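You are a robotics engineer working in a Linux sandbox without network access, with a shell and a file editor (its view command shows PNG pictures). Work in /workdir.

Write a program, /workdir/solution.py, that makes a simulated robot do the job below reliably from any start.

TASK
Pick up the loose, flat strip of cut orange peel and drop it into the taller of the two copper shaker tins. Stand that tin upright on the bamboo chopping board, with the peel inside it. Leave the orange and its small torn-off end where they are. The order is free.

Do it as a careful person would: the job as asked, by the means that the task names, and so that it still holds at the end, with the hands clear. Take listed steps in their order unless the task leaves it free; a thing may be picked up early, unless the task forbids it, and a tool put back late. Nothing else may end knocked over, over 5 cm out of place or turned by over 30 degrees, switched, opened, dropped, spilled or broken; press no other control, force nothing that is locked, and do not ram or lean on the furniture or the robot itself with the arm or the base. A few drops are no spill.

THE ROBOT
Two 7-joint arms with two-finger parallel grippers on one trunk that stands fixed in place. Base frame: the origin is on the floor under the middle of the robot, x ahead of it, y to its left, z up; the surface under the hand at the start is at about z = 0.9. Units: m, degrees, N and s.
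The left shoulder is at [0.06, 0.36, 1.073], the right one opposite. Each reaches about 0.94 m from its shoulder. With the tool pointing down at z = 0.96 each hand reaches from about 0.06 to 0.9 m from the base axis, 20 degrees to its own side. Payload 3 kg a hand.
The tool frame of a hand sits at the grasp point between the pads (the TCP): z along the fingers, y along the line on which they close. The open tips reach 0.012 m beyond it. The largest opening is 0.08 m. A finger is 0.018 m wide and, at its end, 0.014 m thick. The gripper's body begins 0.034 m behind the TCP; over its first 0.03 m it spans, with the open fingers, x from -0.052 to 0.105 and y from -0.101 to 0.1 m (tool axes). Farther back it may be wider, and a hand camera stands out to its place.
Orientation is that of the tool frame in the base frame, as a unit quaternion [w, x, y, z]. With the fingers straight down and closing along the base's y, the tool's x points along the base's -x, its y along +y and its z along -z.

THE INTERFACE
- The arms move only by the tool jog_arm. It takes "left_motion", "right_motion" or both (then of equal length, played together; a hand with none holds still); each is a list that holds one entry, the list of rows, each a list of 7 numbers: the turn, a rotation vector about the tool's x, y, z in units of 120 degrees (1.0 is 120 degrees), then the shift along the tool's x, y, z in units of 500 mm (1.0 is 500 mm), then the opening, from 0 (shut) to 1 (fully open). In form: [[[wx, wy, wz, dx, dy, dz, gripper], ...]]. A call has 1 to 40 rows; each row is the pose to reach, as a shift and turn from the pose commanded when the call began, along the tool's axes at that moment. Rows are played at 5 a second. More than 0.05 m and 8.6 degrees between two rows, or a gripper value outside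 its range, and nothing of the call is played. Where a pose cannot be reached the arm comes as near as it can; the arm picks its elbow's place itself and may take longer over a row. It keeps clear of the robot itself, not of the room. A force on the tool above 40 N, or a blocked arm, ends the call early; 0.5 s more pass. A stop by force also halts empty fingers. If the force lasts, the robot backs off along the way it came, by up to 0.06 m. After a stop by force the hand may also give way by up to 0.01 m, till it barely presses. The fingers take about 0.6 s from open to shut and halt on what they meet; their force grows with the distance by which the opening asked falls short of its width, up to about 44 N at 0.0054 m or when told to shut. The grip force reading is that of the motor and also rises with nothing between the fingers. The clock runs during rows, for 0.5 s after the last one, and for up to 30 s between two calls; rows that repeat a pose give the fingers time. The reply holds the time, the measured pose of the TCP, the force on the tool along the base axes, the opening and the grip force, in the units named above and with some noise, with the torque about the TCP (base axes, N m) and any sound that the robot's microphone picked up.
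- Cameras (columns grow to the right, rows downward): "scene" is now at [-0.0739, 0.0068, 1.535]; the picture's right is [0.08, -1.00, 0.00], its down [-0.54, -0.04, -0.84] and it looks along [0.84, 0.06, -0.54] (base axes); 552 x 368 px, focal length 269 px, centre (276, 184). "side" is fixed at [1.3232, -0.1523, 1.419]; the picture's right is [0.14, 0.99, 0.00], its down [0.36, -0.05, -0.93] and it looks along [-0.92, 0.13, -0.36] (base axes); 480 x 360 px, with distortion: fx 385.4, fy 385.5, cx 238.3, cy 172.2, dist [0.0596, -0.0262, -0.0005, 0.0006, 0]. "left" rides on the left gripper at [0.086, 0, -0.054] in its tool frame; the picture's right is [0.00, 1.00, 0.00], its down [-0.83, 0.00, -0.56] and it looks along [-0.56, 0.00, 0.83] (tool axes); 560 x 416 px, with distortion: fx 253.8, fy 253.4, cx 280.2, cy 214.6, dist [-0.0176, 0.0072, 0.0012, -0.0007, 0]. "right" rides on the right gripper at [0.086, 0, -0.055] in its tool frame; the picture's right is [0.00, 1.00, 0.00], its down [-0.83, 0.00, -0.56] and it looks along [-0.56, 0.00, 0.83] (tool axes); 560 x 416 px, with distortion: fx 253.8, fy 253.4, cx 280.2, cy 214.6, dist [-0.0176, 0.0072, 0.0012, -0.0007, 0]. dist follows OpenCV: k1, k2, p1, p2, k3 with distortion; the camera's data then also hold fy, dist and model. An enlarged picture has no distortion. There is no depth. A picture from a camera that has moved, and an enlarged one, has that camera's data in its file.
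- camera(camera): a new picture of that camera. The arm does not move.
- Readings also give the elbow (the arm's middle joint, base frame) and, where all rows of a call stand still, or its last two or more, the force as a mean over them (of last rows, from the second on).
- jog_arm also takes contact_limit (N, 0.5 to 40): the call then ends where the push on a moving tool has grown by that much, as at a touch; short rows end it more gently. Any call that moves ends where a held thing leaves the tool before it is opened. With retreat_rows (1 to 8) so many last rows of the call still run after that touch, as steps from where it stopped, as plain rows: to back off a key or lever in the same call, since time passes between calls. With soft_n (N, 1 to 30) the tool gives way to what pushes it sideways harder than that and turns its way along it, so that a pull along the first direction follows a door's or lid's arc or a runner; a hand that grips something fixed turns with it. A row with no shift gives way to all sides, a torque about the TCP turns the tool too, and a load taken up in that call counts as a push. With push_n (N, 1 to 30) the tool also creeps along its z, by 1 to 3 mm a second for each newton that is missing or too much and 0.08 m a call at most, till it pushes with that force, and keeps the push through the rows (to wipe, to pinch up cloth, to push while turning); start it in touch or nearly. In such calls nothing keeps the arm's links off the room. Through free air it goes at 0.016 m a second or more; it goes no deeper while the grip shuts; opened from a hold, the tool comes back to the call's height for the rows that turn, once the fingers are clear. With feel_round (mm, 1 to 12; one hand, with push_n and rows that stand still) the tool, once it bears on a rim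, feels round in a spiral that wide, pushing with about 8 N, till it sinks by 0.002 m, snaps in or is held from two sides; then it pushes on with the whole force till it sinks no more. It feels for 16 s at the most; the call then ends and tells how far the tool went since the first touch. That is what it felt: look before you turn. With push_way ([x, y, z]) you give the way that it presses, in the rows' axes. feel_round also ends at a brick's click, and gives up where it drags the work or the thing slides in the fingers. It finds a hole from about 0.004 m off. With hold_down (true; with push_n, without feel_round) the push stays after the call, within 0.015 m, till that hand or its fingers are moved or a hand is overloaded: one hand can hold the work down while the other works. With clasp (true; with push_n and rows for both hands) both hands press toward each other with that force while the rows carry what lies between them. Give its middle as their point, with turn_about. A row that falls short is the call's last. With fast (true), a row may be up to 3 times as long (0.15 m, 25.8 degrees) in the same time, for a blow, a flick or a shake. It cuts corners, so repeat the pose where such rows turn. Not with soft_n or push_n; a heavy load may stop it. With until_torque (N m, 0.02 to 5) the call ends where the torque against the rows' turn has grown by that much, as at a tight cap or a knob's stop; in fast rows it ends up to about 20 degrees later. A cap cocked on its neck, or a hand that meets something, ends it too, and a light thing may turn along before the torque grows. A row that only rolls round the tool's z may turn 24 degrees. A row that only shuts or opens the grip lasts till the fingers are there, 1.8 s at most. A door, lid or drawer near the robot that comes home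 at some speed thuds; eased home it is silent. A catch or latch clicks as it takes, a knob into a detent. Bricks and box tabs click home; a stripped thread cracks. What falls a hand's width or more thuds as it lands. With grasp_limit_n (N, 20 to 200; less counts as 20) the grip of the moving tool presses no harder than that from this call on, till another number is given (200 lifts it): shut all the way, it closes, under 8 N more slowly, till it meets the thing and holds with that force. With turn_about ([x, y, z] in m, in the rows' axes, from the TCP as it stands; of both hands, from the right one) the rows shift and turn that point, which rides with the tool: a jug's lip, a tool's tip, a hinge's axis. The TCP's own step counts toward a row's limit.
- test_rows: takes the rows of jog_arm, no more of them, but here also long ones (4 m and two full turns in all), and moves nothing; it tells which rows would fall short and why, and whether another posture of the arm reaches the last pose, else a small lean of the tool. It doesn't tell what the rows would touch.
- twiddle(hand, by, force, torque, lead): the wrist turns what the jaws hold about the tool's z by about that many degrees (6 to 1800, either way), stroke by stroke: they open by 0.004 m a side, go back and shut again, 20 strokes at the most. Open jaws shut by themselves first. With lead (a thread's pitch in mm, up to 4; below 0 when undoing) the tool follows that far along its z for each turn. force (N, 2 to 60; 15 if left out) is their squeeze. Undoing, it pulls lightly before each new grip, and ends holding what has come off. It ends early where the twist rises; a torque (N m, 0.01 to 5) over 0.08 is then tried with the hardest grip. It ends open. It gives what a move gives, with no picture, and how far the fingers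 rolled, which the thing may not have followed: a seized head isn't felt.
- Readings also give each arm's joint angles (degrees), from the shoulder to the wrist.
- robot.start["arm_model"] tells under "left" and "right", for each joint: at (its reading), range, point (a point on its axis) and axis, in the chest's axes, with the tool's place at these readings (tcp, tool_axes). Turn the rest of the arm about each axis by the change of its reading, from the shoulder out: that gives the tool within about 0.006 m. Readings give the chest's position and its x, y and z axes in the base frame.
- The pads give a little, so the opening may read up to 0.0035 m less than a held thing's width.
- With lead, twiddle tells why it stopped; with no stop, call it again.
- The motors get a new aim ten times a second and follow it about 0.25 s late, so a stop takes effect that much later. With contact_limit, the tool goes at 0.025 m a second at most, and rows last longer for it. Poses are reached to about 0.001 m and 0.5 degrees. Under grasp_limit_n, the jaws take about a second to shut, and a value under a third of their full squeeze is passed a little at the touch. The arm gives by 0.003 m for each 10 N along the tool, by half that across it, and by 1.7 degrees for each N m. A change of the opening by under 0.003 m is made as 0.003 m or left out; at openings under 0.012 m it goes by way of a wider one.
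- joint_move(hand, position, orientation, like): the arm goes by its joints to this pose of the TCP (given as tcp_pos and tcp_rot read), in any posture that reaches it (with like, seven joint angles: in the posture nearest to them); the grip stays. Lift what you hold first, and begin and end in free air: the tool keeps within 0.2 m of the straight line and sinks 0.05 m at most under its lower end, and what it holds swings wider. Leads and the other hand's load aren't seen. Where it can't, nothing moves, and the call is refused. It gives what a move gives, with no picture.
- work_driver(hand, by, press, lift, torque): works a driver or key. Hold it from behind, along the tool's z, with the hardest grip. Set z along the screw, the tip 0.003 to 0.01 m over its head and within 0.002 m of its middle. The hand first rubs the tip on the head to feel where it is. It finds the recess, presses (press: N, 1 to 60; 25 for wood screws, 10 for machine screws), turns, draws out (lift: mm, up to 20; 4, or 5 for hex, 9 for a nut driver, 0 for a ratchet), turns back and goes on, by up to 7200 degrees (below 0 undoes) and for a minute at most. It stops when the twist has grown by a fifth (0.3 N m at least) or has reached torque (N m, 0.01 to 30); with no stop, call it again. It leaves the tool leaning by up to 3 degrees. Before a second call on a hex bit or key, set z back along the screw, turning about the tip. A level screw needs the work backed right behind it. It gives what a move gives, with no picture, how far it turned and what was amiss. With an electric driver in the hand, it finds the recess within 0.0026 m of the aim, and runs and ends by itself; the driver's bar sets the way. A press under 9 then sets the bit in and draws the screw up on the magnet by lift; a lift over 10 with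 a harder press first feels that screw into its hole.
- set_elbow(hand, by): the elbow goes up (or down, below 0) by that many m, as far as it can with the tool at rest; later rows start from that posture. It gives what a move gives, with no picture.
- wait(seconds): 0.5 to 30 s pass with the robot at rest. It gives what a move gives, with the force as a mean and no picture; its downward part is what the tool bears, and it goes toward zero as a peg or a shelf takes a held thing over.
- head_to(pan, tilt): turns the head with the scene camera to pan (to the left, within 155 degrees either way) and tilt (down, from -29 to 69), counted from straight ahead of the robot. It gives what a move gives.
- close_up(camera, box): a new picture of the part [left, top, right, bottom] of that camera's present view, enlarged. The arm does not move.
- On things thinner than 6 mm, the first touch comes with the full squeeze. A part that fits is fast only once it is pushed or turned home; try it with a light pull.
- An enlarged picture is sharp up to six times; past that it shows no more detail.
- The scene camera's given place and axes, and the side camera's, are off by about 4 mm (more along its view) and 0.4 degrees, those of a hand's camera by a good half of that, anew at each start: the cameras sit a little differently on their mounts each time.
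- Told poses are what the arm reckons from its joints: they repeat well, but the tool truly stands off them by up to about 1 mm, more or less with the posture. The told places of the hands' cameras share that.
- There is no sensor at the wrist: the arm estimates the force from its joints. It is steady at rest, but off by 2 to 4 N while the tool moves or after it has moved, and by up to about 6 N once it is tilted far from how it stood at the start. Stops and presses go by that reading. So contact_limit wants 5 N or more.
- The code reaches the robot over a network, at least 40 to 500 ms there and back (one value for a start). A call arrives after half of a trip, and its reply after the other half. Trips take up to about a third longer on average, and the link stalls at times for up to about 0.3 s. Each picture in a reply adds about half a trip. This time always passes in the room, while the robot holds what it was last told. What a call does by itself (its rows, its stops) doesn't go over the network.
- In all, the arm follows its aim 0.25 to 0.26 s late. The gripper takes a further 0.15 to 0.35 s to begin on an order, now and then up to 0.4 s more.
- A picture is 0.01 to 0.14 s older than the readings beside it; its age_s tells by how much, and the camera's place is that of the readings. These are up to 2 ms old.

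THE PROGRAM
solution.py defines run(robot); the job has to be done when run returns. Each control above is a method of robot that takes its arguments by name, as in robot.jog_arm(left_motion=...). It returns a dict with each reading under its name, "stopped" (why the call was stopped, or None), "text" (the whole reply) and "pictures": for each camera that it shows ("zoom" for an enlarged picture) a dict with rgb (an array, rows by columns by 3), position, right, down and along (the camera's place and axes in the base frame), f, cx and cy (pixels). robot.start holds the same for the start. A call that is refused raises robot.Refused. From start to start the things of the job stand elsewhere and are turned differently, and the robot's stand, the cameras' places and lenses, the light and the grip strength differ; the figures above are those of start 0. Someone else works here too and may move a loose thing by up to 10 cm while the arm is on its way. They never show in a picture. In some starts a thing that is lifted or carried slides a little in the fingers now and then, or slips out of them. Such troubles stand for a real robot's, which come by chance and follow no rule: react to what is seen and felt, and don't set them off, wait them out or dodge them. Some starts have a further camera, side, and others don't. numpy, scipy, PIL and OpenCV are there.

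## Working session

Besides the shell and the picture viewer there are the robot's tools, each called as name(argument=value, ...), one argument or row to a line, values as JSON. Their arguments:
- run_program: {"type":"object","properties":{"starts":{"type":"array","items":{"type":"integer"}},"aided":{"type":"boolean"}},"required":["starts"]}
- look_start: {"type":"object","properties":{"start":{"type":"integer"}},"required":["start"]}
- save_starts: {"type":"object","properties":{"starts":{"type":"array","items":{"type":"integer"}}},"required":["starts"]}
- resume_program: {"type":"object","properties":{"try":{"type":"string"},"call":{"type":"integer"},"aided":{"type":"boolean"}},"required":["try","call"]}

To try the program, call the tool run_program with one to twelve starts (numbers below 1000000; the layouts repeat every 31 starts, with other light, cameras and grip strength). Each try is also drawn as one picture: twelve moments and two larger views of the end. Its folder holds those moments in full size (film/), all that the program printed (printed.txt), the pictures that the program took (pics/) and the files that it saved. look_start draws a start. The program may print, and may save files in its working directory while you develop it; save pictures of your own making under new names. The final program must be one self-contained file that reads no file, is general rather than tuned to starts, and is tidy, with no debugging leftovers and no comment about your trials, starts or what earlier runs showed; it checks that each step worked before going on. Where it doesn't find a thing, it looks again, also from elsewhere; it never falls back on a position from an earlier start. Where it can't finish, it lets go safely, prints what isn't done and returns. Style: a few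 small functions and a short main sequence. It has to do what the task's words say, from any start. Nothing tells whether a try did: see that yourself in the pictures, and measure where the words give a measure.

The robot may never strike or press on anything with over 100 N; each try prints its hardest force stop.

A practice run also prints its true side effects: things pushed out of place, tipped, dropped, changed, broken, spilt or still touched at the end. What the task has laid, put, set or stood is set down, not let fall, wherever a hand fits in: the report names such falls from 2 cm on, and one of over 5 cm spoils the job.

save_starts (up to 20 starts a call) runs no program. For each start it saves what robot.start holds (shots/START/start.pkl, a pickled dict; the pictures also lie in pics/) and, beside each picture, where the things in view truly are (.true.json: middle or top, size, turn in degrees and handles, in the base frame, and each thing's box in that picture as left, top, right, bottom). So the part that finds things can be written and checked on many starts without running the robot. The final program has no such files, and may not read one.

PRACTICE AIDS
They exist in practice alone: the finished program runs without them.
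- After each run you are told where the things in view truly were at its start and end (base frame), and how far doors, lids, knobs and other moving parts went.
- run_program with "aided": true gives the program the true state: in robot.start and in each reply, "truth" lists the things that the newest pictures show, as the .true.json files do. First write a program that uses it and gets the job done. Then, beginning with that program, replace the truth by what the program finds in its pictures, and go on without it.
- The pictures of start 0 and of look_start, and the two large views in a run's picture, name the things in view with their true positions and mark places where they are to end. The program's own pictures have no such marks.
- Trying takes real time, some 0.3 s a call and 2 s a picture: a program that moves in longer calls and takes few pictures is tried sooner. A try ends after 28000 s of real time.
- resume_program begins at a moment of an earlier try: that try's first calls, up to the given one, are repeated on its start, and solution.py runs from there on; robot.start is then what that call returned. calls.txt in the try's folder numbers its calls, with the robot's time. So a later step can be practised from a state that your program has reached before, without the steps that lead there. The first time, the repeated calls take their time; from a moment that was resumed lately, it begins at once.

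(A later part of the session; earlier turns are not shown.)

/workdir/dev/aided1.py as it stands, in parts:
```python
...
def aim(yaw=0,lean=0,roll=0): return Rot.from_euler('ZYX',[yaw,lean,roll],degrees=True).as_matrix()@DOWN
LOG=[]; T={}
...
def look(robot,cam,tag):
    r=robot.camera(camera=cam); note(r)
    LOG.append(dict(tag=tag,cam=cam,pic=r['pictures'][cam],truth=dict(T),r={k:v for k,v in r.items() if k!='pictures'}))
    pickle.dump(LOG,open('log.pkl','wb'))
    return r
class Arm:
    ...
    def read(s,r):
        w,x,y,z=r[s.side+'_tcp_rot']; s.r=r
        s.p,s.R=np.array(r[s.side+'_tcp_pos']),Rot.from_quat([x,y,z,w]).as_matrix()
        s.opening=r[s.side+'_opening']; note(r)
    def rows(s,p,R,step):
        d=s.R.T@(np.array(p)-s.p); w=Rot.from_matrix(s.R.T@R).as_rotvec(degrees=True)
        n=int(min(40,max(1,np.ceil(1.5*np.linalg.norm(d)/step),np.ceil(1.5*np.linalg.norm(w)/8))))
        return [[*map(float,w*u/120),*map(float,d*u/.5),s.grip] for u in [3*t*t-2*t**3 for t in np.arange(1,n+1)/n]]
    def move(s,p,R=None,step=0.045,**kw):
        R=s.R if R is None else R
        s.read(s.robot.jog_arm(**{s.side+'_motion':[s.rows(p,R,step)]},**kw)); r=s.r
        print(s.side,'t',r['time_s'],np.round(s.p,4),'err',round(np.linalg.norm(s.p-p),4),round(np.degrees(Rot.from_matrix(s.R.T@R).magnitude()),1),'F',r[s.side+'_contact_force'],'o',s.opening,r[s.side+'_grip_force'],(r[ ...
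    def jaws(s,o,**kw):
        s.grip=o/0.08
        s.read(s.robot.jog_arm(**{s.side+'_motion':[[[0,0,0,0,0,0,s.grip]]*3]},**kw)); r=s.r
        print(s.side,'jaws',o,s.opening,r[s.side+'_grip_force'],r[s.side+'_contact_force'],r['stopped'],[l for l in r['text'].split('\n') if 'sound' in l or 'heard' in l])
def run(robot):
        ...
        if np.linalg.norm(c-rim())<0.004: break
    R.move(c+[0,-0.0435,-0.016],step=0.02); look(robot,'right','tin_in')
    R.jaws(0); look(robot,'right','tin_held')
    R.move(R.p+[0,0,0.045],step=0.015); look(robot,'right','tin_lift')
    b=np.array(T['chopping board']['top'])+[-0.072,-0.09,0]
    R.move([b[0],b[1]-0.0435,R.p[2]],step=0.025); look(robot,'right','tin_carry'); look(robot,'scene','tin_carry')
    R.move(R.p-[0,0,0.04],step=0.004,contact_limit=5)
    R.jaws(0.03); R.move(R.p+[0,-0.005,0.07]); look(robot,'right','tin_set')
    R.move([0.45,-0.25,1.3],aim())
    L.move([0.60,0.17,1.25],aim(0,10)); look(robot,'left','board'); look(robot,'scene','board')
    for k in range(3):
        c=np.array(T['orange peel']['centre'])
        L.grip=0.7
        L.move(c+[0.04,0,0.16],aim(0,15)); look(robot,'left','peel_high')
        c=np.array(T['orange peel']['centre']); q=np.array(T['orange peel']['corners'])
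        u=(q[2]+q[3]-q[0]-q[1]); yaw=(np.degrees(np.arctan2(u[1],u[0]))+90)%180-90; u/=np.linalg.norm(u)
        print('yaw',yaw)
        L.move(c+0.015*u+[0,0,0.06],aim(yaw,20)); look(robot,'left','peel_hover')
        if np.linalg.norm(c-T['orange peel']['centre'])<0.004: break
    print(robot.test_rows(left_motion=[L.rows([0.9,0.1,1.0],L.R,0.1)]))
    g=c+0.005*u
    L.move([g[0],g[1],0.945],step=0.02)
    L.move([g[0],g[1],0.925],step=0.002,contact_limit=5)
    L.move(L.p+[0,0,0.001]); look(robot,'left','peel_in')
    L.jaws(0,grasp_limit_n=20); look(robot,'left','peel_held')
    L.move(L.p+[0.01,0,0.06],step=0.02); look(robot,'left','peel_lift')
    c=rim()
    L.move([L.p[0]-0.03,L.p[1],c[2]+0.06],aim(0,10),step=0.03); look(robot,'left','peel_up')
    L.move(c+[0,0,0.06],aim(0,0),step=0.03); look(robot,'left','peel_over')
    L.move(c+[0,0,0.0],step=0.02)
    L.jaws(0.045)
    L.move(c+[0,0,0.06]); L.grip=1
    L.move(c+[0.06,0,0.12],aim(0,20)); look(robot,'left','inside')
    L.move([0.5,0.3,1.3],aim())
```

View /workdir/dev/s.png

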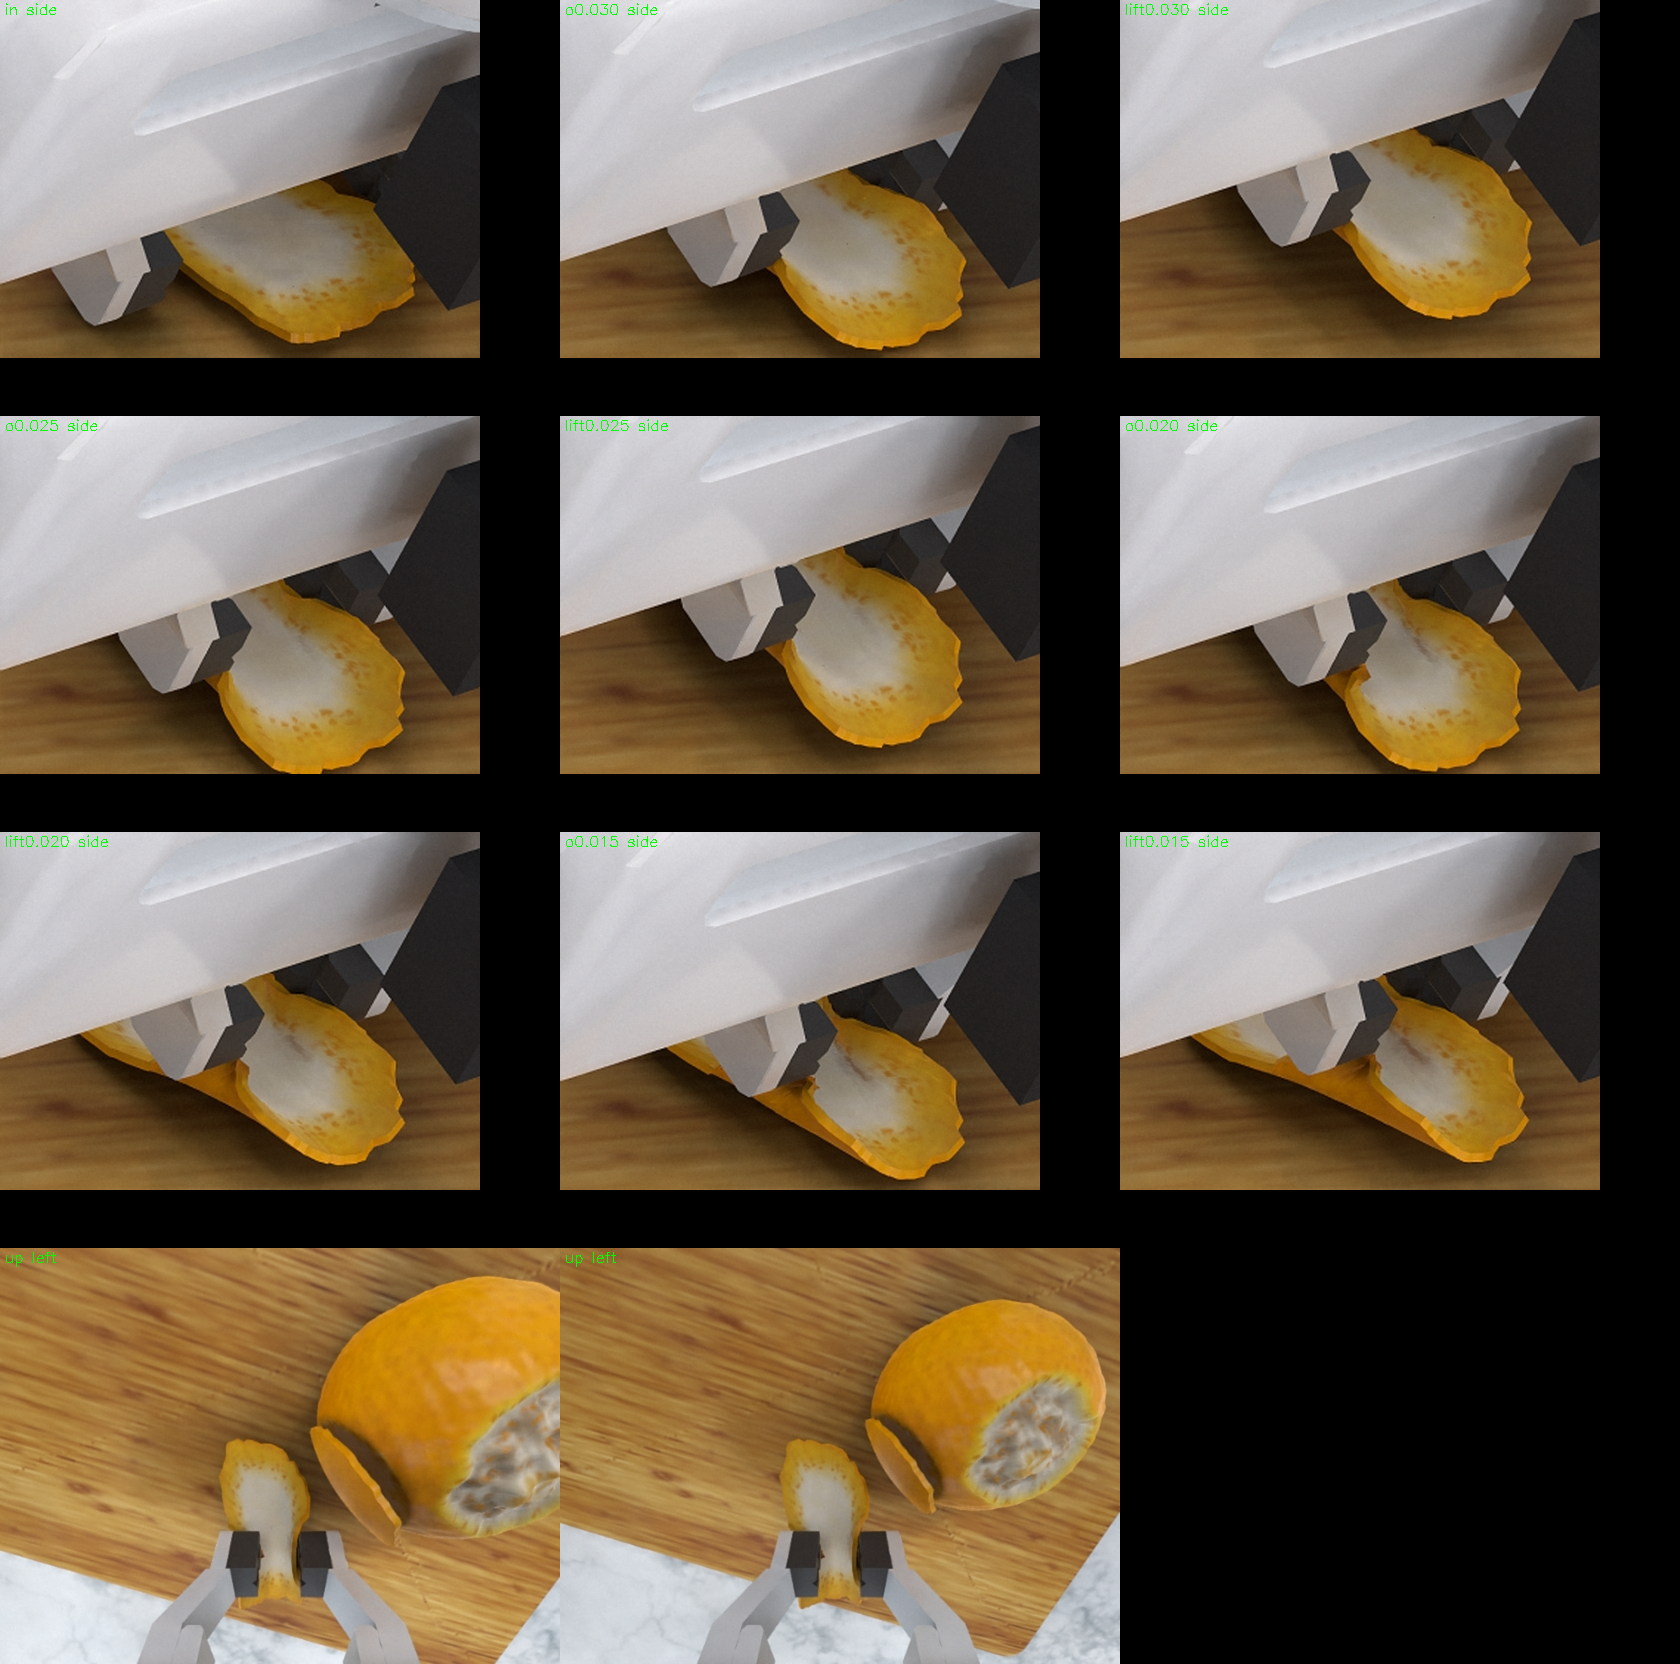

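```bash
cd /workdir && python3 - <<'E'
s=open('dev/aided1.py').read()
s=s.replace("    print(robot.test_rows(left_motion=[L.rows([0.9,0.1,1.0],L.R,0.1)]))\n","")
s=s.replace("L.jaws(0,grasp_limit_n=20); look","""L.jaws(0.034)
    up=L.R.T@UP
    L.grip=0.018/0.08
    L.read(robot.jog_arm(left_motion=[[[0,0,0,*map(float,up*h/.5),o/0.08] for h,o in [(0,0.03),(0,0.026),(0.001,0.022),(0.003,0.018),(0.005,0.018),(0.007,0.018)]]]))
    print('curl',L.p,L.opening,L.r['stopped'],L.r['left_grip_force'],L.r['left_contact_force'])
    look""")
s=s.replace("    R.move([0.45,-0.25,1.3],aim())","    R.grip=1; R.move([0.45,-0.25,1.3],aim())")
s=s.replace("look(robot,'left','inside')","look(robot,'left','inside'); r=robot.close_up(camera='left',box=[200,85,360,205]); LOG.append(dict(tag='inside_zoom',cam='left',pic=r['pictures']['zoom'],truth=dict(T))); look(robot,'scene','end')")
open('solution.py','w').write(s)
E
```

```text
(no output)
```

run_program(
  starts=[1,2,3,4,5,6,7,8,9,10],
  aided=true,
)

```text
start 1: the program ran to its end; ended at 60 s after 52 calls; force stops 0; side effects: none; picture: runs/007_start1/film.png
truly, at the start (base frame, m): orange peel middle [0.651, 0.202, 0.923]; large copper shaker tin middle [0.482, -0.128, 0.988], turned 29.0 degrees; chopping board top [0.578, 0.193, 0.918], turned 88.0 degrees; cork stopper middle [0.7, -0.089, 1.158], turned 129.0 degrees; cork stopper middle [0.804, -0.158, 1.158], turned 142.0 degrees; bitters cap middle [0.62, -0.095, 1.062], turned 112.0 degrees; rye whiskey bottle middle [0.7, -0.089, 1.029], turned 129.0 degrees; bitters bottle middle [0.62, -0.095, 0.984], turned 112.0 degrees; gilt glass mug middle [0.637, -0.294, 0.946], turned 18.0 degrees; wheat whiskey bottle middle [0.804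, -0.158, 1.029], turned 142.0 degrees; tall copper jigger middle [0.6, -0.465, 0.961], turned 90.0 degrees; gilt rocks glass middle [0.485, -0.4, 0.946], turned 110.0 degrees; half-lifted orange peel middle [0.618, 0.213, 0.968], turned 90.0 degrees
truly, at the end (base frame, m): orange peel middle [0.512, 0.099, 0.937]; large copper shaker tin middle [0.507, 0.102, 1.007], turned 28.0 degrees; chopping board top [0.578, 0.193, 0.918], turned 88.0 degrees; cork stopper middle [0.7, -0.089, 1.158], turned 129.0 degrees; bitters cap middle [0.62, -0.095, 1.062], turned 112.0 degrees; part-peeled orange middle [0.591, 0.238, 0.955], turned 90.0 degrees; half-lifted orange peel middle [0.618, 0.213, 0.968], turned 90.0 degrees; cork stopper middle [0.804, -0.158, 1.158], turned 142.0 degrees; gilt rocks glass middle [0.485, -0.4, 0.946], turned 110.0 degrees; bitters bottle middle [0.62, -0.095, 0.984], turned 112.0 degrees; bamboo chopping board middle [0.578, 0.193, 0.909], turned 88.0 degrees; gilt glass mug middle [0.637, -0.294, 0.946], turned 18.0 degrees; tall copper jigger middle [0.6, -0.465, 0.961], turned 90.0 degrees; rye whiskey bottle middle [0.7, -0.089, 1.029], turned 129.0 degrees; small copper shaker tin middle [0.475, -0.515, 0.964], turned 90.0 degrees
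 0.17   1.2504] err 0.0004 0.4 F [-1.6, 0.4, 0.3] o 0.08 0.0  []
left t 32.7 [0.6913 0.2028 1.0824] err 0.001 0.3 F [-2.0, 0.6, -0.1] o 0.056 0.1  []
yaw 21.605527242638487
left t 34.5 [0.6645 0.208  0.9829] err 0.0007 0.2 F [-0.7, -1.7, -1.4] o 0.056 0.0  []
left t 36.0 [0.6556 0.2036 0.945 ] err 0.0002 0.3 F [-1.6, -0.4, 0.7] o 0.056 0.0  []
left t 39.1 [0.6557 0.2033 0.9333] err 0.0083 0.2 F [-0.4, 0.4, 1.1] o 0.056 0.0 stopped in row 12 (left hand): the force on the tool changed by as muc []
left t 39.9 [0.6555 0.2035 0.934 ] err 0.0004 0.2 F [-0.7, 0.1, 1.7] o 0.056 0.1  []
   TRUTH orange peel [0.651, 0.202, 0.923] -> [0.651, 0.2, 0.922] None [[0.62, 0.201, 0.923], [0.625, 0.18, 0.927], [0.682, 0.195, 0.923], [0.674, 0.22, 0.923]]
left jaws 0.034 0.0348 3.2 [-1.0, -0.4, 3.0] None []
curl [0.6563 0.2028 0.9397] 0.023 stopped in row 3 (left hand): the held thing left the tool; the commanded pose is now the measured one 3.3 [-1.7, -0.8, 4.4]
   TRUTH orange peel [0.651, 0.201, 0.923] -> [0.655, 0.201, 0.934] None [[0.624, 0.202, 0.932], [0.628, 0.181, 0.933], [0.687, 0.203, 0.936], [0.68, 0.219, 0.935]]
left t 45.5 [0.6592 0.2034 0.9543] err 0.046 0.1 F [-1.0, -2.4, -1.0] o 0.0163 1.7 stopped in row 2 (left hand): the held thing left the tool; the comman []
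   TRUTH orange peel [0.654, 0.201, 0.935] -> [0.629, 0.202, 1.133] None [[0.601, 0.211, 1.126], [0.605, 0.186, 1.128], [0.658, 0.194, 1.143], [0.657, 0.211, 1.141]]
left t 48.6 [0.6293 0.2031 1.1553] err 0.0004 0.4 F [0.0, -0.6, -0.7] o 0.0163 1.5  []
   TRUTH orange peel [0.629, 0.202, 1.133] -> [0.51, 0.101, 1.132] None [[0.484, 0.111, 1.121], [0.488, 0.085, 1.121], [0.537, 0.094, 1.148], [0.537, 0.111, 1.146]]
left t 51.0 [0.5065 0.1029 1.1544] err 0.0012 0.3 F [-1.0, 0.7, 0.2] o 0.0163 0.8  []
   TRUTH orange peel [0.51, 0.101, 1.133] -> [0.51, 0.101, 1.073] None [[0.481, 0.09, 1.059], [0.537, 0.093, 1.089], [0.536, 0.11, 1.086], [0.484, 0.11, 1.061]]
left t 52.9 [0.5061 0.1024 1.0953] err 0.001 0.1 F [1.3, 0.6, 1.2] o 0.0163 1.4  []
   TRUTH orange peel [0.51, 0.101, 1.073] -> [0.512, 0.1, 0.937] None [[0.493, 0.123, 0.925], [0.505, 0.073, 0.953], [0.533, 0.091, 0.952], [0.514, 0.127, 0.924]]
left jaws 0.045 0.0452 0.0 [1.4, 0.6, 1.1] None []
left t 55.6 [0.5069 0.1016 1.1555] err 0.0006 0.2 F [-0.2, -0.3, -1.9] o 0.0452 0.1  []
left t 57.1 [0.5667 0.1018 1.2151] err 0.0004 0.4 F [-1.4, 0.8, 0.4] o 0.08 0.0  []
left t 60.0 [0.5005 0.3003 1.2991] err 0.0011 0.5 F [0.8, -1.3, 0.3] o 0.08 0.1  []

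start 2: the program ran to its end; ended at 60 s after 52 calls; force stops 0; side effects: none; picture: runs/007_start2/film.png
truly, at the start (base frame, m): orange peel middle [0.701, 0.102, 0.923]; large copper shaker tin middle [0.526, -0.247, 0.988], turned -31.0 degrees; chopping board top [0.628, 0.093, 0.918], turned 88.0 degrees; cork stopper middle [0.75, -0.189, 1.158], turned 129.0 degrees; bitters cap middle [0.67, -0.195, 1.062], turned 112.0 degrees; cork stopper middle [0.854, -0.258, 1.158], turned 142.0 degrees; bitters bottle middle [0.67, -0.195, 0.984], turned 112.0 degrees; half-lifted orange peel middle [0.668, 0.113, 0.968], turned 90.0 degrees; part-peeled orange middle [0.641, 0.138, 0.955], turned 90.0 degrees; rye whiskey bottle middle [0.75, -0.189, 1.029], turned 129.0 degrees
truly, at the end (base frame, m): orange peel middle [0.552, -0.003, 0.937]; large copper shaker tin middle [0.556, 0.0, 1.007], turned -30.0 degrees; chopping board top [0.628, 0.093, 0.918], turned 88.0 degrees; bitters cap middle [0.67, -0.195, 1.062], turned 112.0 degrees; cork stopper middle [0.75, -0.189, 1.158], turned 129.0 degrees; syrup pump middle [0.588, 0.6, 1.08], slid to -0.0 (shut 0.0, open 0.013); bitters bottle middle [0.67, -0.195, 0.984], turned 112.0 degrees; part-peeled orange middle [0.641, 0.138, 0.955], turned 90.0 degrees; half-lifted orange peel middle [0.668, 0.113, 0.968], turned 90.0 degrees; torn orange end middle [0.582, -0.117, 0.917], turned 90.0 degrees; cork stopper middle [0.854, -0.258, 1.158], turned 142.0 degrees; rye whiskey bottle middle [0.75, -0.189, 1.029], turned 129.0 degrees
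truly, parts that move: syrup pump slides from 0 (shut) to 13 (open) mm: -0 at the start, -0 to -0 on the way, -0 at the end
9486351844
left t 32.9 [0.7143 0.1079 0.9829] err 0.0007 0.3 F [0.5, 0.5, -0.5] o 0.0561 0.1  []
left t 34.4 [0.7065 0.1035 0.9451] err 0.0009 0.1 F [0.6, 0.0, -0.3] o 0.0561 0.2  []
left t 37.5 [0.7059 0.1041 0.933 ] err 0.008 0.1 F [0.2, 1.0, 0.7] o 0.0561 0.1 stopped in row 12 (left hand): the force on the tool changed by as muc []
left t 38.3 [0.7059 0.104  0.934 ] err 0.0001 0.1 F [-0.1, 0.8, 1.0] o 0.0561 0.1  []
   TRUTH orange peel [0.701, 0.102, 0.923] -> [0.701, 0.1, 0.922] None [[0.67, 0.101, 0.922], [0.675, 0.08, 0.927], [0.732, 0.095, 0.923], [0.724, 0.12, 0.923]]
left jaws 0.034 0.0352 2.5 [-0.3, 0.4, 1.4] None []
   TRUTH orange peel [0.701, 0.1, 0.922] -> [0.701, 0.101, 0.924] None [[0.67, 0.101, 0.924], [0.675, 0.08, 0.926], [0.734, 0.103, 0.924], [0.726, 0.119, 0.923]]
curl [0.7059 0.1038 0.9432] 0.0185 stopped in row 6 (left hand): the held thing left the tool; the commanded pose is now the measured one 2.0 [-0.9, 1.1, 1.6]
   TRUTH orange peel [0.701, 0.101, 0.924] -> [0.712, 0.101, 0.981] None [[0.682, 0.101, 0.979], [0.687, 0.08, 0.978], [0.744, 0.105, 0.986], [0.737, 0.121, 0.984]]
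left t 44.6 [0.716  0.1044 1.0026] err 0.0009 0.2 F [0.6, 1.4, -0.2] o 0.018 1.3  []
   TRUTH orange peel [0.712, 0.101, 0.982] -> [0.686, 0.103, 1.132] None [[0.658, 0.112, 1.124], [0.663, 0.087, 1.124], [0.715, 0.096, 1.144], [0.714, 0.113, 1.142]]
left t 47.0 [0.6856 0.1051 1.1554] err 0.0009 0.4 F [-0.7, 0.2, -0.5] o 0.018 1.2  []
   TRUTH orange peel [0.686, 0.103, 1.132] -> [0.558, -0.002, 1.132] None [[0.53, -0.012, 1.116], [0.585, -0.009, 1.148], [0.584, 0.008, 1.146], [0.532, 0.008, 1.119]]
left t 49.7 [5.5410e-01 1.0000e-04 1.1541e+00] err 0.0013 0.4 F [-0.2, 0.2, -0.3] o 0.018 1.2  []
   TRUTH orange peel [0.558, -0.002, 1.132] -> [0.56, -0.002, 1.073] None [[0.532, -0.012, 1.057], [0.587, -0.01, 1.089], [0.586, 0.008, 1.087], [0.534, 0.008, 1.06]]
left t 51.5 [5.5600e-01 1.0000e-04 1.0951e+00] err 0.001 0.4 F [-0.3, -0.4, 0.8] o 0.018 0.7  []
   TRUTH orange peel [0.56, -0.002, 1.073] -> [0.552, -0.003, 0.937] None [[0.528, 0.01, 0.953], [0.538, -0.022, 0.952], [0.578, -0.011, 0.924], [0.573, 0.015, 0.927]]
left jaws 0.045 0.0451 0.0 [-0.3, -0.3, 0.9] None []
left t 54.4 [5.5490e-01 3.0000e-04 1.1546e+00] err 0.0005 0.1 F [-0.3, -0.5, -1.5] o 0.0451 0.0  []
left t 56.1 [ 6.0840e-01 -1.0000e-04  1.2095e+00] err 0.0086 2.2 F [-0.4, -0.2, -0.5] o 0.0801 0.1  []
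left t 59.8 [0.4999 0.2994 1.2997] err 0.0007 0.3 F [0.1, -2.0, -0.1] o 0.0801 0.1  []

start 3: the program ran to its end; ended at 64 s after 60 calls; force stops 9, the hardest at 254 N; side effects: tin large tipped; picture: runs/007_start3/film.png
truly, at the start (base frame, m): orange peel middle [0.701, 0.151, 0.923]; large copper shaker tin middle [0.542, -0.257, 0.988], turned 82.0 degrees; chopping board top [0.628, 0.142, 0.918], turned 88.0 degrees; cork stopper middle [0.75, -0.139, 1.158], turned 129.0 degrees; bitters cap middle [0.67, -0.146, 1.062], turned 112.0 degrees; half-lifted orange peel middle [0.668, 0.163, 0.968], turned 90.0 degrees; part-peeled orange middle [0.641, 0.187, 0.955], turned 90.0 degrees; cork stopper middle [0.854, -0.209, 1.158], turned 142.0 degrees; bitters bottle middle [0.67, -0.146, 0.984], turned 112.0 degrees; gilt rocks glass middle [0.535, -0.45, 0.946], turned 110.0 degrees; bamboo chopping board middle [0.628, 0.142, 0.909], turned 88.0 degrees; gilt glass mug middle [0.686, -0.344, 0.946], turned 18.0 degrees; rye whiskey bottle middle [0.75, -0.139, 1.029], turned 129.0 degrees; tall copper jigger middle [0.65, -0.515, 0.961], turned 90.0 degrees; small copper shaker tin middle [0.525, -0.565, 0.964], turned 90.0 degrees
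truly, at the end (base frame, m): orange peel middle [0.717, 0.108, 0.922]; large copper shaker tin middle [0.5, -0.696, 0.038], turned -108.0 degrees; chopping board top [0.628, 0.143, 0.918], turned 88.0 degrees; bitters cap middle [0.67, -0.146, 1.062], turned 112.0 degrees; cork stopper middle [0.75, -0.139, 1.158], turned 129.0 degrees; part-peeled orange middle [0.64, 0.187, 0.955], turned 87.0 degrees; bitters bottle middle [0.67, -0.146, 0.984], turned 112.0 degrees; syrup pump middle [0.588, 0.65, 1.08], slid to -0.0 (shut 0.0, open 0.013); half-lifted orange peel middle [0.67, 0.161, 0.941], turned 87.0 degrees; gilt rocks glass middle [0.535, -0.45, 0.946], turned 110.0 degrees; cork stopper middle [0.854, -0.209, 1.158], turned 142.0 degrees; bamboo chopping board middle [0.628, 0.143, 0.909], turned 88.0 degrees; gilt glass mug middle [0.686, -0.344, 0.946], turned 18.0 degrees; rye whiskey bottle middle [0.75, -0.139, 1.029], turned 129.0 degrees
truly, parts that move: syrup pump slides from 0 (shut) to 13 (open) mm: -0 at the start, -0 to -0 on the way, -0 at the end; right island cupboard door turns from 0 (shut) to 108 (open) degrees: 0 at the start, 0 to 0 on the way, 0 at the end
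.0002 0.1 F [-0.7, -2.1, -0.3] o 0.0561 0.1  []
left jaws 0.034 0.033 3.8 [-2.2, -3.6, 2.1] None []
   TRUTH orange peel [0.701, 0.15, 0.922] -> [0.701, 0.15, 0.924] None [[0.67, 0.15, 0.925], [0.675, 0.129, 0.926], [0.734, 0.153, 0.924], [0.726, 0.169, 0.923]]
curl [0.7059 0.1529 0.9419] 0.0163 None 2.9 [-1.4, -2.1, 0.4]
   TRUTH orange peel [0.701, 0.15, 0.924] -> [0.712, 0.15, 0.979] None [[0.68, 0.141, 0.975], [0.696, 0.125, 0.975], [0.743, 0.155, 0.984], [0.735, 0.17, 0.982]]
left t 46.7 [0.715  0.1529 1.0006] err 0.0016 0.0 F [-0.9, -2.3, -1.0] o 0.0167 1.0  []
   TRUTH orange peel [0.712, 0.15, 0.979] -> [0.713, 0.149, 0.922] None [[0.683, 0.149, 0.923], [0.688, 0.128, 0.926], [0.744, 0.146, 0.928], [0.738, 0.169, 0.923]]
left t 49.8 [0.7162 0.1544 0.938 ] err 0.7526 21.0 F [-2.7, -1.9, 2.5] o 0.0187 2.9 stopped in row 10 (left hand): the force on the tool passed its limit  []
   TRUTH orange peel [0.713, 0.149, 0.923] -> [0.716, 0.135, 0.922] None [[0.685, 0.135, 0.922], [0.691, 0.114, 0.926], [0.747, 0.129, 0.925], [0.74, 0.153, 0.928]]
left t 51.9 [0.717  0.137  0.9375] err 1.1427 25.2 F [1.0, 1.0, 6.0] o 0.0176 2.8 stopped in row 6 (left hand): the force on the tool passed its limit a []
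   TRUTH orange peel [0.716, 0.135, 0.922] -> [0.715, 0.115, 0.923] None [[0.685, 0.116, 0.922], [0.69, 0.096, 0.926], [0.747, 0.11, 0.924], [0.739, 0.132, 0.931]]
left t 53.9 [0.7164 0.1156 0.9361] err 1.167 1.8 F [-2.2, -4.0, 6.1] o 0.0176 1.5 stopped in row 6 (left hand): the force on the tool passed its limit a []
   TRUTH orange peel [0.715, 0.115, 0.923] -> [0.716, 0.118, 0.922] None [[0.686, 0.116, 0.922], [0.692, 0.096, 0.925], [0.748, 0.115, 0.922], [0.74, 0.138, 0.924]]
left jaws 0.045 0.0453 0.0 [1.1, -1.3, -0.7] None []
   TRUTH orange peel [0.716, 0.118, 0.922] -> [0.717, 0.108, 0.922] None [[0.686, 0.107, 0.922], [0.692, 0.087, 0.925], [0.749, 0.104, 0.922], [0.741, 0.127, 0.924]]
left t 57.9 [0.7184 0.1053 0.9321] err 1.1164 1.2 F [1.4, -1.1, 2.7] o 0.0451 0.2 stopped in row 6 (left hand): the force on the tool passed its limit a []
   TRUTH half-lifted orange peel [0.668, 0.163, 0.968] -> [0.666, 0.161, 0.968] 0 
left t 59.5 [0.7207 0.0873 0.9319] err 1.0535 21.4 F [-1.4, -3.9, 2.1] o 0.0801 0.1 stopped in row 6 (left hand): the force on the tool passed its limit a []
   TRUTH half-lifted orange peel [0.666, 0.161, 0.968] -> [0.67, 0.161, 0.941] 5 
left t 63.6 [0.5007 0.3009 1.2999] err 0.0011 0.3 F [0.9, -3.3, -0.8] o 0.0801 0.1  ['heard: pop']

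start 4: the program ran to its end; ended at 57 s after 52 calls; force stops 0; side effects: none; picture: runs/007_start4/film.png
truly, at the start (base frame, m): orange peel middle [0.701, 0.201, 0.923]; large copper shaker tin middle [0.496, -0.201, 0.988], turned 121.0 degrees; chopping board top [0.628, 0.192, 0.918], turned 88.0 degrees; cork stopper middle [0.75, -0.089, 1.158], turned 129.0 degrees; bitters cap middle [0.67, -0.096, 1.062], turned 112.0 degrees; half-lifted orange peel middle [0.668, 0.213, 0.968], turned 90.0 degrees
truly, at the end (base frame, m): orange peel middle [0.56, 0.098, 0.937]; large copper shaker tin middle [0.555, 0.099, 1.007], turned 122.0 degrees; chopping board top [0.628, 0.192, 0.918], turned 88.0 degrees; bitters cap middle [0.67, -0.096, 1.062], turned 112.0 degrees; cork stopper middle [0.75, -0.089, 1.158], turned 129.0 degrees; part-peeled orange middle [0.641, 0.237, 0.955], turned 90.0 degrees; half-lifted orange peel middle [0.668, 0.213, 0.968], turned 90.0 degrees; gilt rocks glass middle [0.535, -0.4, 0.946], turned 110.0 degrees; bamboo chopping board middle [0.628, 0.192, 0.909], turned 88.0 degrees; bitters bottle middle [0.67, -0.096, 0.984], turned 112.0 degrees; gilt glass mug middle [0.686, -0.294, 0.946], turned 18.0 degrees; small copper shaker tin middle [0.525, -0.515, 0.964], turned 90.0 degrees; cork stopper middle [0.854, -0.159, 1.158], turned 142.0 degrees; tall copper jigger middle [0.65, -0.465, 0.961], turned 90.0 degrees
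018 0.2 F [-2.1, 0.6, 1.5] o 0.0562 0.1  []
yaw 21.801409486351858
left t 32.3 [0.7146 0.2064 0.9837] err 0.0008 0.4 F [-4.3, 2.8, 0.6] o 0.0562 0.1  []
left t 33.6 [0.7059 0.2028 0.9449] err 0.0003 0.2 F [-2.9, 1.0, 1.1] o 0.0562 0.1  []
left t 36.4 [0.7058 0.2024 0.9333] err 0.0083 0.0 F [-1.9, 0.6, 1.8] o 0.0562 0.1 stopped in row 11 (left hand): the force on the tool changed by as muc []
left t 37.2 [0.7058 0.2024 0.9341] err 0.0002 0.0 F [-1.8, 0.5, 1.2] o 0.0562 0.1  []
   TRUTH orange peel [0.701, 0.201, 0.923] -> [0.701, 0.199, 0.922] None [[0.67, 0.2, 0.923], [0.675, 0.179, 0.927], [0.732, 0.193, 0.923], [0.725, 0.219, 0.923]]
left jaws 0.034 0.0331 4.0 [-2.1, 0.6, 3.3] None []
   TRUTH orange peel [0.701, 0.199, 0.922] -> [0.701, 0.199, 0.924] None [[0.67, 0.201, 0.925], [0.674, 0.18, 0.926], [0.731, 0.195, 0.928], [0.727, 0.217, 0.923]]
curl [0.7065 0.2022 0.9422] 0.0168 stopped in row 5 (left hand): the held thing left the tool; the commanded pose is now the measured one 2.3 [-3.2, 1.3, 3.2]
   TRUTH orange peel [0.701, 0.199, 0.924] -> [0.713, 0.199, 0.979] None [[0.682, 0.199, 0.977], [0.695, 0.176, 0.977], [0.744, 0.202, 0.984], [0.737, 0.218, 0.982]]
left t 42.9 [0.7164 0.2023 1.0009] err 0.0013 0.0 F [-3.0, 1.0, 1.3] o 0.0164 0.6  []
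   TRUTH orange peel [0.713, 0.199, 0.979] -> [0.685, 0.201, 1.132] None [[0.657, 0.211, 1.125], [0.661, 0.185, 1.125], [0.714, 0.193, 1.143], [0.714, 0.21, 1.14]]
left t 45.4 [0.6854 0.203  1.1546] err 0.0013 0.4 F [-2.3, 0.0, -1.8] o 0.0164 1.6  []
   TRUTH orange peel [0.685, 0.201, 1.132] -> [0.559, 0.097, 1.133] None [[0.532, 0.107, 1.121], [0.536, 0.081, 1.122], [0.586, 0.089, 1.148], [0.586, 0.106, 1.145]]
left t 47.9 [0.5555 0.0984 1.155 ] err 0.0008 0.1 F [-1.8, 0.6, 1.5] o 0.0164 1.7  []
   TRUTH orange peel [0.559, 0.097, 1.133] -> [0.558, 0.097, 1.073] None [[0.532, 0.107, 1.062], [0.535, 0.082, 1.062], [0.585, 0.089, 1.088], [0.585, 0.106, 1.086]]
left t 49.7 [0.5549 0.0993 1.095 ] err 0.0003 0.1 F [-2.6, 1.2, 1.3] o 0.0164 1.5  []
   TRUTH orange peel [0.558, 0.097, 1.073] -> [0.559, 0.098, 0.937] None [[0.532, 0.101, 0.928], [0.566, 0.072, 0.954], [0.582, 0.101, 0.951], [0.547, 0.122, 0.924]]
left jaws 0.045 0.0452 0.0 [-2.5, 1.2, 1.3] None []
left t 52.4 [0.5547 0.0991 1.1551] err 0.0003 0.0 F [-2.6, 0.5, -1.2] o 0.0452 0.1  []
left t 53.8 [0.6149 0.0986 1.216 ] err 0.0011 0.5 F [-3.8, 1.3, 2.0] o 0.08 0.1  []
left t 56.5 [0.4998 0.3009 1.299 ] err 0.0014 0.2 F [-2.5, -0.5, 0.8] o 0.08 0.0  []

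start 5: the program ran to its end; ended at 60 s after 52 calls; force stops 0; side effects: none; picture: runs/007_start5/film.png
truly, at the start (base frame, m): orange peel middle [0.701, 0.152, 0.923]; large copper shaker tin middle [0.511, -0.251, 0.988], turned 165.0 degrees; chopping board top [0.628, 0.143, 0.918], turned 88.0 degrees; cork stopper middle [0.75, -0.139, 1.158], turned 129.0 degrees; bitters cap middle [0.67, -0.145, 1.062], turned 112.0 degrees; cork stopper middle [0.854, -0.208, 1.158], turned 142.0 degrees; gilt rocks glass middle [0.535, -0.45, 0.946], turned 110.0 degrees; gilt glass mug middle [0.687, -0.344, 0.946], turned 18.0 degrees; tall copper jigger middle [0.65, -0.515, 0.961], turned 90.0 degrees; small copper shaker tin middle [0.525, -0.565, 0.964], turned 90.0 degrees; bitters bottle middle [0.67, -0.145, 0.984], turned 112.0 degrees; half-lifted orange peel middle [0.668, 0.163, 0.968], turned 90.0 degrees; rye whiskey bottle middle [0.75, -0.139, 1.029], turned 129.0 degrees; part-peeled orange middle [0.641, 0.188, 0.955], turned 90.0 degrees; black muddler middle [0.64, -0.625, 1.004], turned 90.0 degrees
truly, at the end (base frame, m): orange peel middle [0.556, 0.056, 0.936]; large copper shaker tin middle [0.555, 0.051, 1.007], turned 165.0 degrees; chopping board top [0.628, 0.143, 0.918], turned 88.0 degrees; bitters cap middle [0.67, -0.145, 1.062], turned 112.0 degrees; cork stopper middle [0.75, -0.139, 1.158], turned 129.0 degrees; part-peeled orange middle [0.641, 0.188, 0.955], turned 90.0 degrees; half-lifted orange peel middle [0.668, 0.163, 0.968], turned 90.0 degrees; bitters bottle middle [0.67, -0.145, 0.984], turned 112.0 degrees; syrup pump middle [0.588, 0.65, 1.08], slid to -0.0 (shut 0.0, open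 0.013); cork stopper middle [0.854, -0.208, 1.158], turned 142.0 degrees; gilt rocks glass middle [0.535, -0.45, 0.946], turned 110.0 degrees; bamboo chopping board middle [0.628, 0.143, 0.909], turned 88.0 degrees; gilt glass mug middle [0.687, -0.344, 0.946], turned 18.0 degrees; rye whiskey bottle middle [0.75, -0.139, 1.029], turned 129.0 degrees; torn orange end middle [0.582, -0.067, 0.917], turned 90.0 degrees
truly, parts that move: syrup pump slides from 0 (shut) to 13 (open) mm: -0 at the start, -0 to -0 on the way, -0 at the end
[1.1, 1.0, -1.5] o 0.0796 0.1  []
left t 29.3 [0.5996 0.1696 1.2499] err 0.0006 0.1 F [-1.9, -1.2, 0.4] o 0.08 0.0  []
left t 31.8 [0.7405 0.1529 1.0834] err 0.0011 0.4 F [-0.7, 0.7, -0.2] o 0.0562 0.0  []
yaw 21.801409486351815
left t 34.3 [0.715  0.1572 0.9829] err 0.0004 0.1 F [-1.7, 0.3, 0.1] o 0.0562 0.0  []
left t 35.7 [0.7055 0.1536 0.945 ] err 0.0003 0.0 F [-0.9, 0.5, 0.6] o 0.0562 0.1  []
left t 38.7 [0.7062 0.1536 0.9328] err 0.0078 0.1 F [-1.2, 0.0, 1.9] o 0.0562 0.1 stopped in row 12 (left hand): the force on the tool changed by as muc []
left t 39.5 [0.7061 0.1538 0.9339] err 0.0002 0.0 F [-1.1, -0.4, 0.3] o 0.0562 0.1  []
   TRUTH orange peel [0.701, 0.152, 0.923] -> [0.701, 0.15, 0.922] None [[0.67, 0.15, 0.923], [0.675, 0.129, 0.926], [0.732, 0.144, 0.923], [0.724, 0.169, 0.923]]
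left jaws 0.034 0.0347 2.7 [-1.1, -0.4, 1.1] None []
curl [0.7061 0.1531 0.9376] 0.0281 stopped in row 1 (left hand): the held thing left the tool; the commanded pose is now the measured one 2.4 [-1.6, 0.8, 2.2]
   TRUTH orange peel [0.701, 0.15, 0.922] -> [0.712, 0.149, 0.974] None [[0.682, 0.148, 0.973], [0.694, 0.125, 0.972], [0.744, 0.152, 0.979], [0.737, 0.168, 0.977]]
left t 45.3 [0.7163 0.153  0.9959] err 0.0017 0.2 F [-1.1, 0.9, -0.5] o 0.0179 1.0  []
   TRUTH orange peel [0.712, 0.149, 0.974] -> [0.685, 0.151, 1.133] None [[0.658, 0.162, 1.127], [0.661, 0.136, 1.126], [0.715, 0.143, 1.143], [0.714, 0.16, 1.141]]
left t 47.9 [0.6868 0.1533 1.1553] err 0.0007 0.4 F [-1.0, -0.9, -1.6] o 0.0179 1.3  []
   TRUTH orange peel [0.685, 0.151, 1.133] -> [0.559, 0.049, 1.133] None [[0.529, 0.04, 1.119], [0.586, 0.041, 1.147], [0.586, 0.058, 1.145], [0.532, 0.059, 1.122]]
left t 50.5 [0.556  0.0511 1.1549] err 0.001 0.4 F [-1.5, -0.5, -0.3] o 0.0179 1.4  []
   TRUTH orange peel [0.558, 0.049, 1.133] -> [0.558, 0.048, 1.073] None [[0.528, 0.039, 1.059], [0.585, 0.04, 1.087], [0.585, 0.058, 1.085], [0.531, 0.059, 1.063]]
left t 52.2 [0.5551 0.0508 1.0952] err 0.0003 0.1 F [-1.6, -2.2, 0.7] o 0.0179 1.0  []
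   TRUTH orange peel [0.558, 0.048, 1.073] -> [0.556, 0.056, 0.937] None [[0.53, 0.05, 0.923], [0.539, 0.031, 0.925], [0.583, 0.056, 0.953], [0.56, 0.079, 0.951]]
left jaws 0.045 0.0449 0.1 [-1.4, -2.2, 0.6] None []
left t 55.3 [0.5546 0.051  1.1547] err 0.0005 0.0 F [-0.6, -1.6, 0.1] o 0.0449 0.1  []
left t 56.9 [0.6156 0.0508 1.2147] err 0.0007 0.3 F [-0.2, 0.8, -0.2] o 0.08 0.0  []
left t 60.1 [0.4988 0.2996 1.301 ] err 0.0016 0.3 F [0.2, -0.9, 0.3] o 0.08 0.1  []

start 6: the program ran to its end; ended at 55 s after 52 calls; force stops 0; side effects: none; picture: runs/007_start6/film.png
truly, at the start (base frame, m): orange peel middle [0.701, 0.102, 0.923]; large copper shaker tin middle [0.562, -0.21, 0.988], turned -95.0 degrees; chopping board top [0.628, 0.093, 0.918], turned 88.0 degrees; cork stopper middle [0.75, -0.189, 1.158], turned 129.0 degrees; bitters cap middle [0.67, -0.195, 1.062], turned 112.0 degrees; part-peeled orange middle [0.641, 0.138, 0.955], turned 90.0 degrees; half-lifted orange peel middle [0.668, 0.113, 0.968], turned 90.0 degrees; cork stopper middle [0.854, -0.258, 1.158], turned 142.0 degrees; bamboo chopping board middle [0.628, 0.093, 0.909], turned 88.0 degrees; syrup pump middle [0.588, 0.6, 1.08], slid to -0.0 (shut 0.0, open 0.013); bitters bottle middle [0.67, -0.195, 0.984], turned 112.0 degrees
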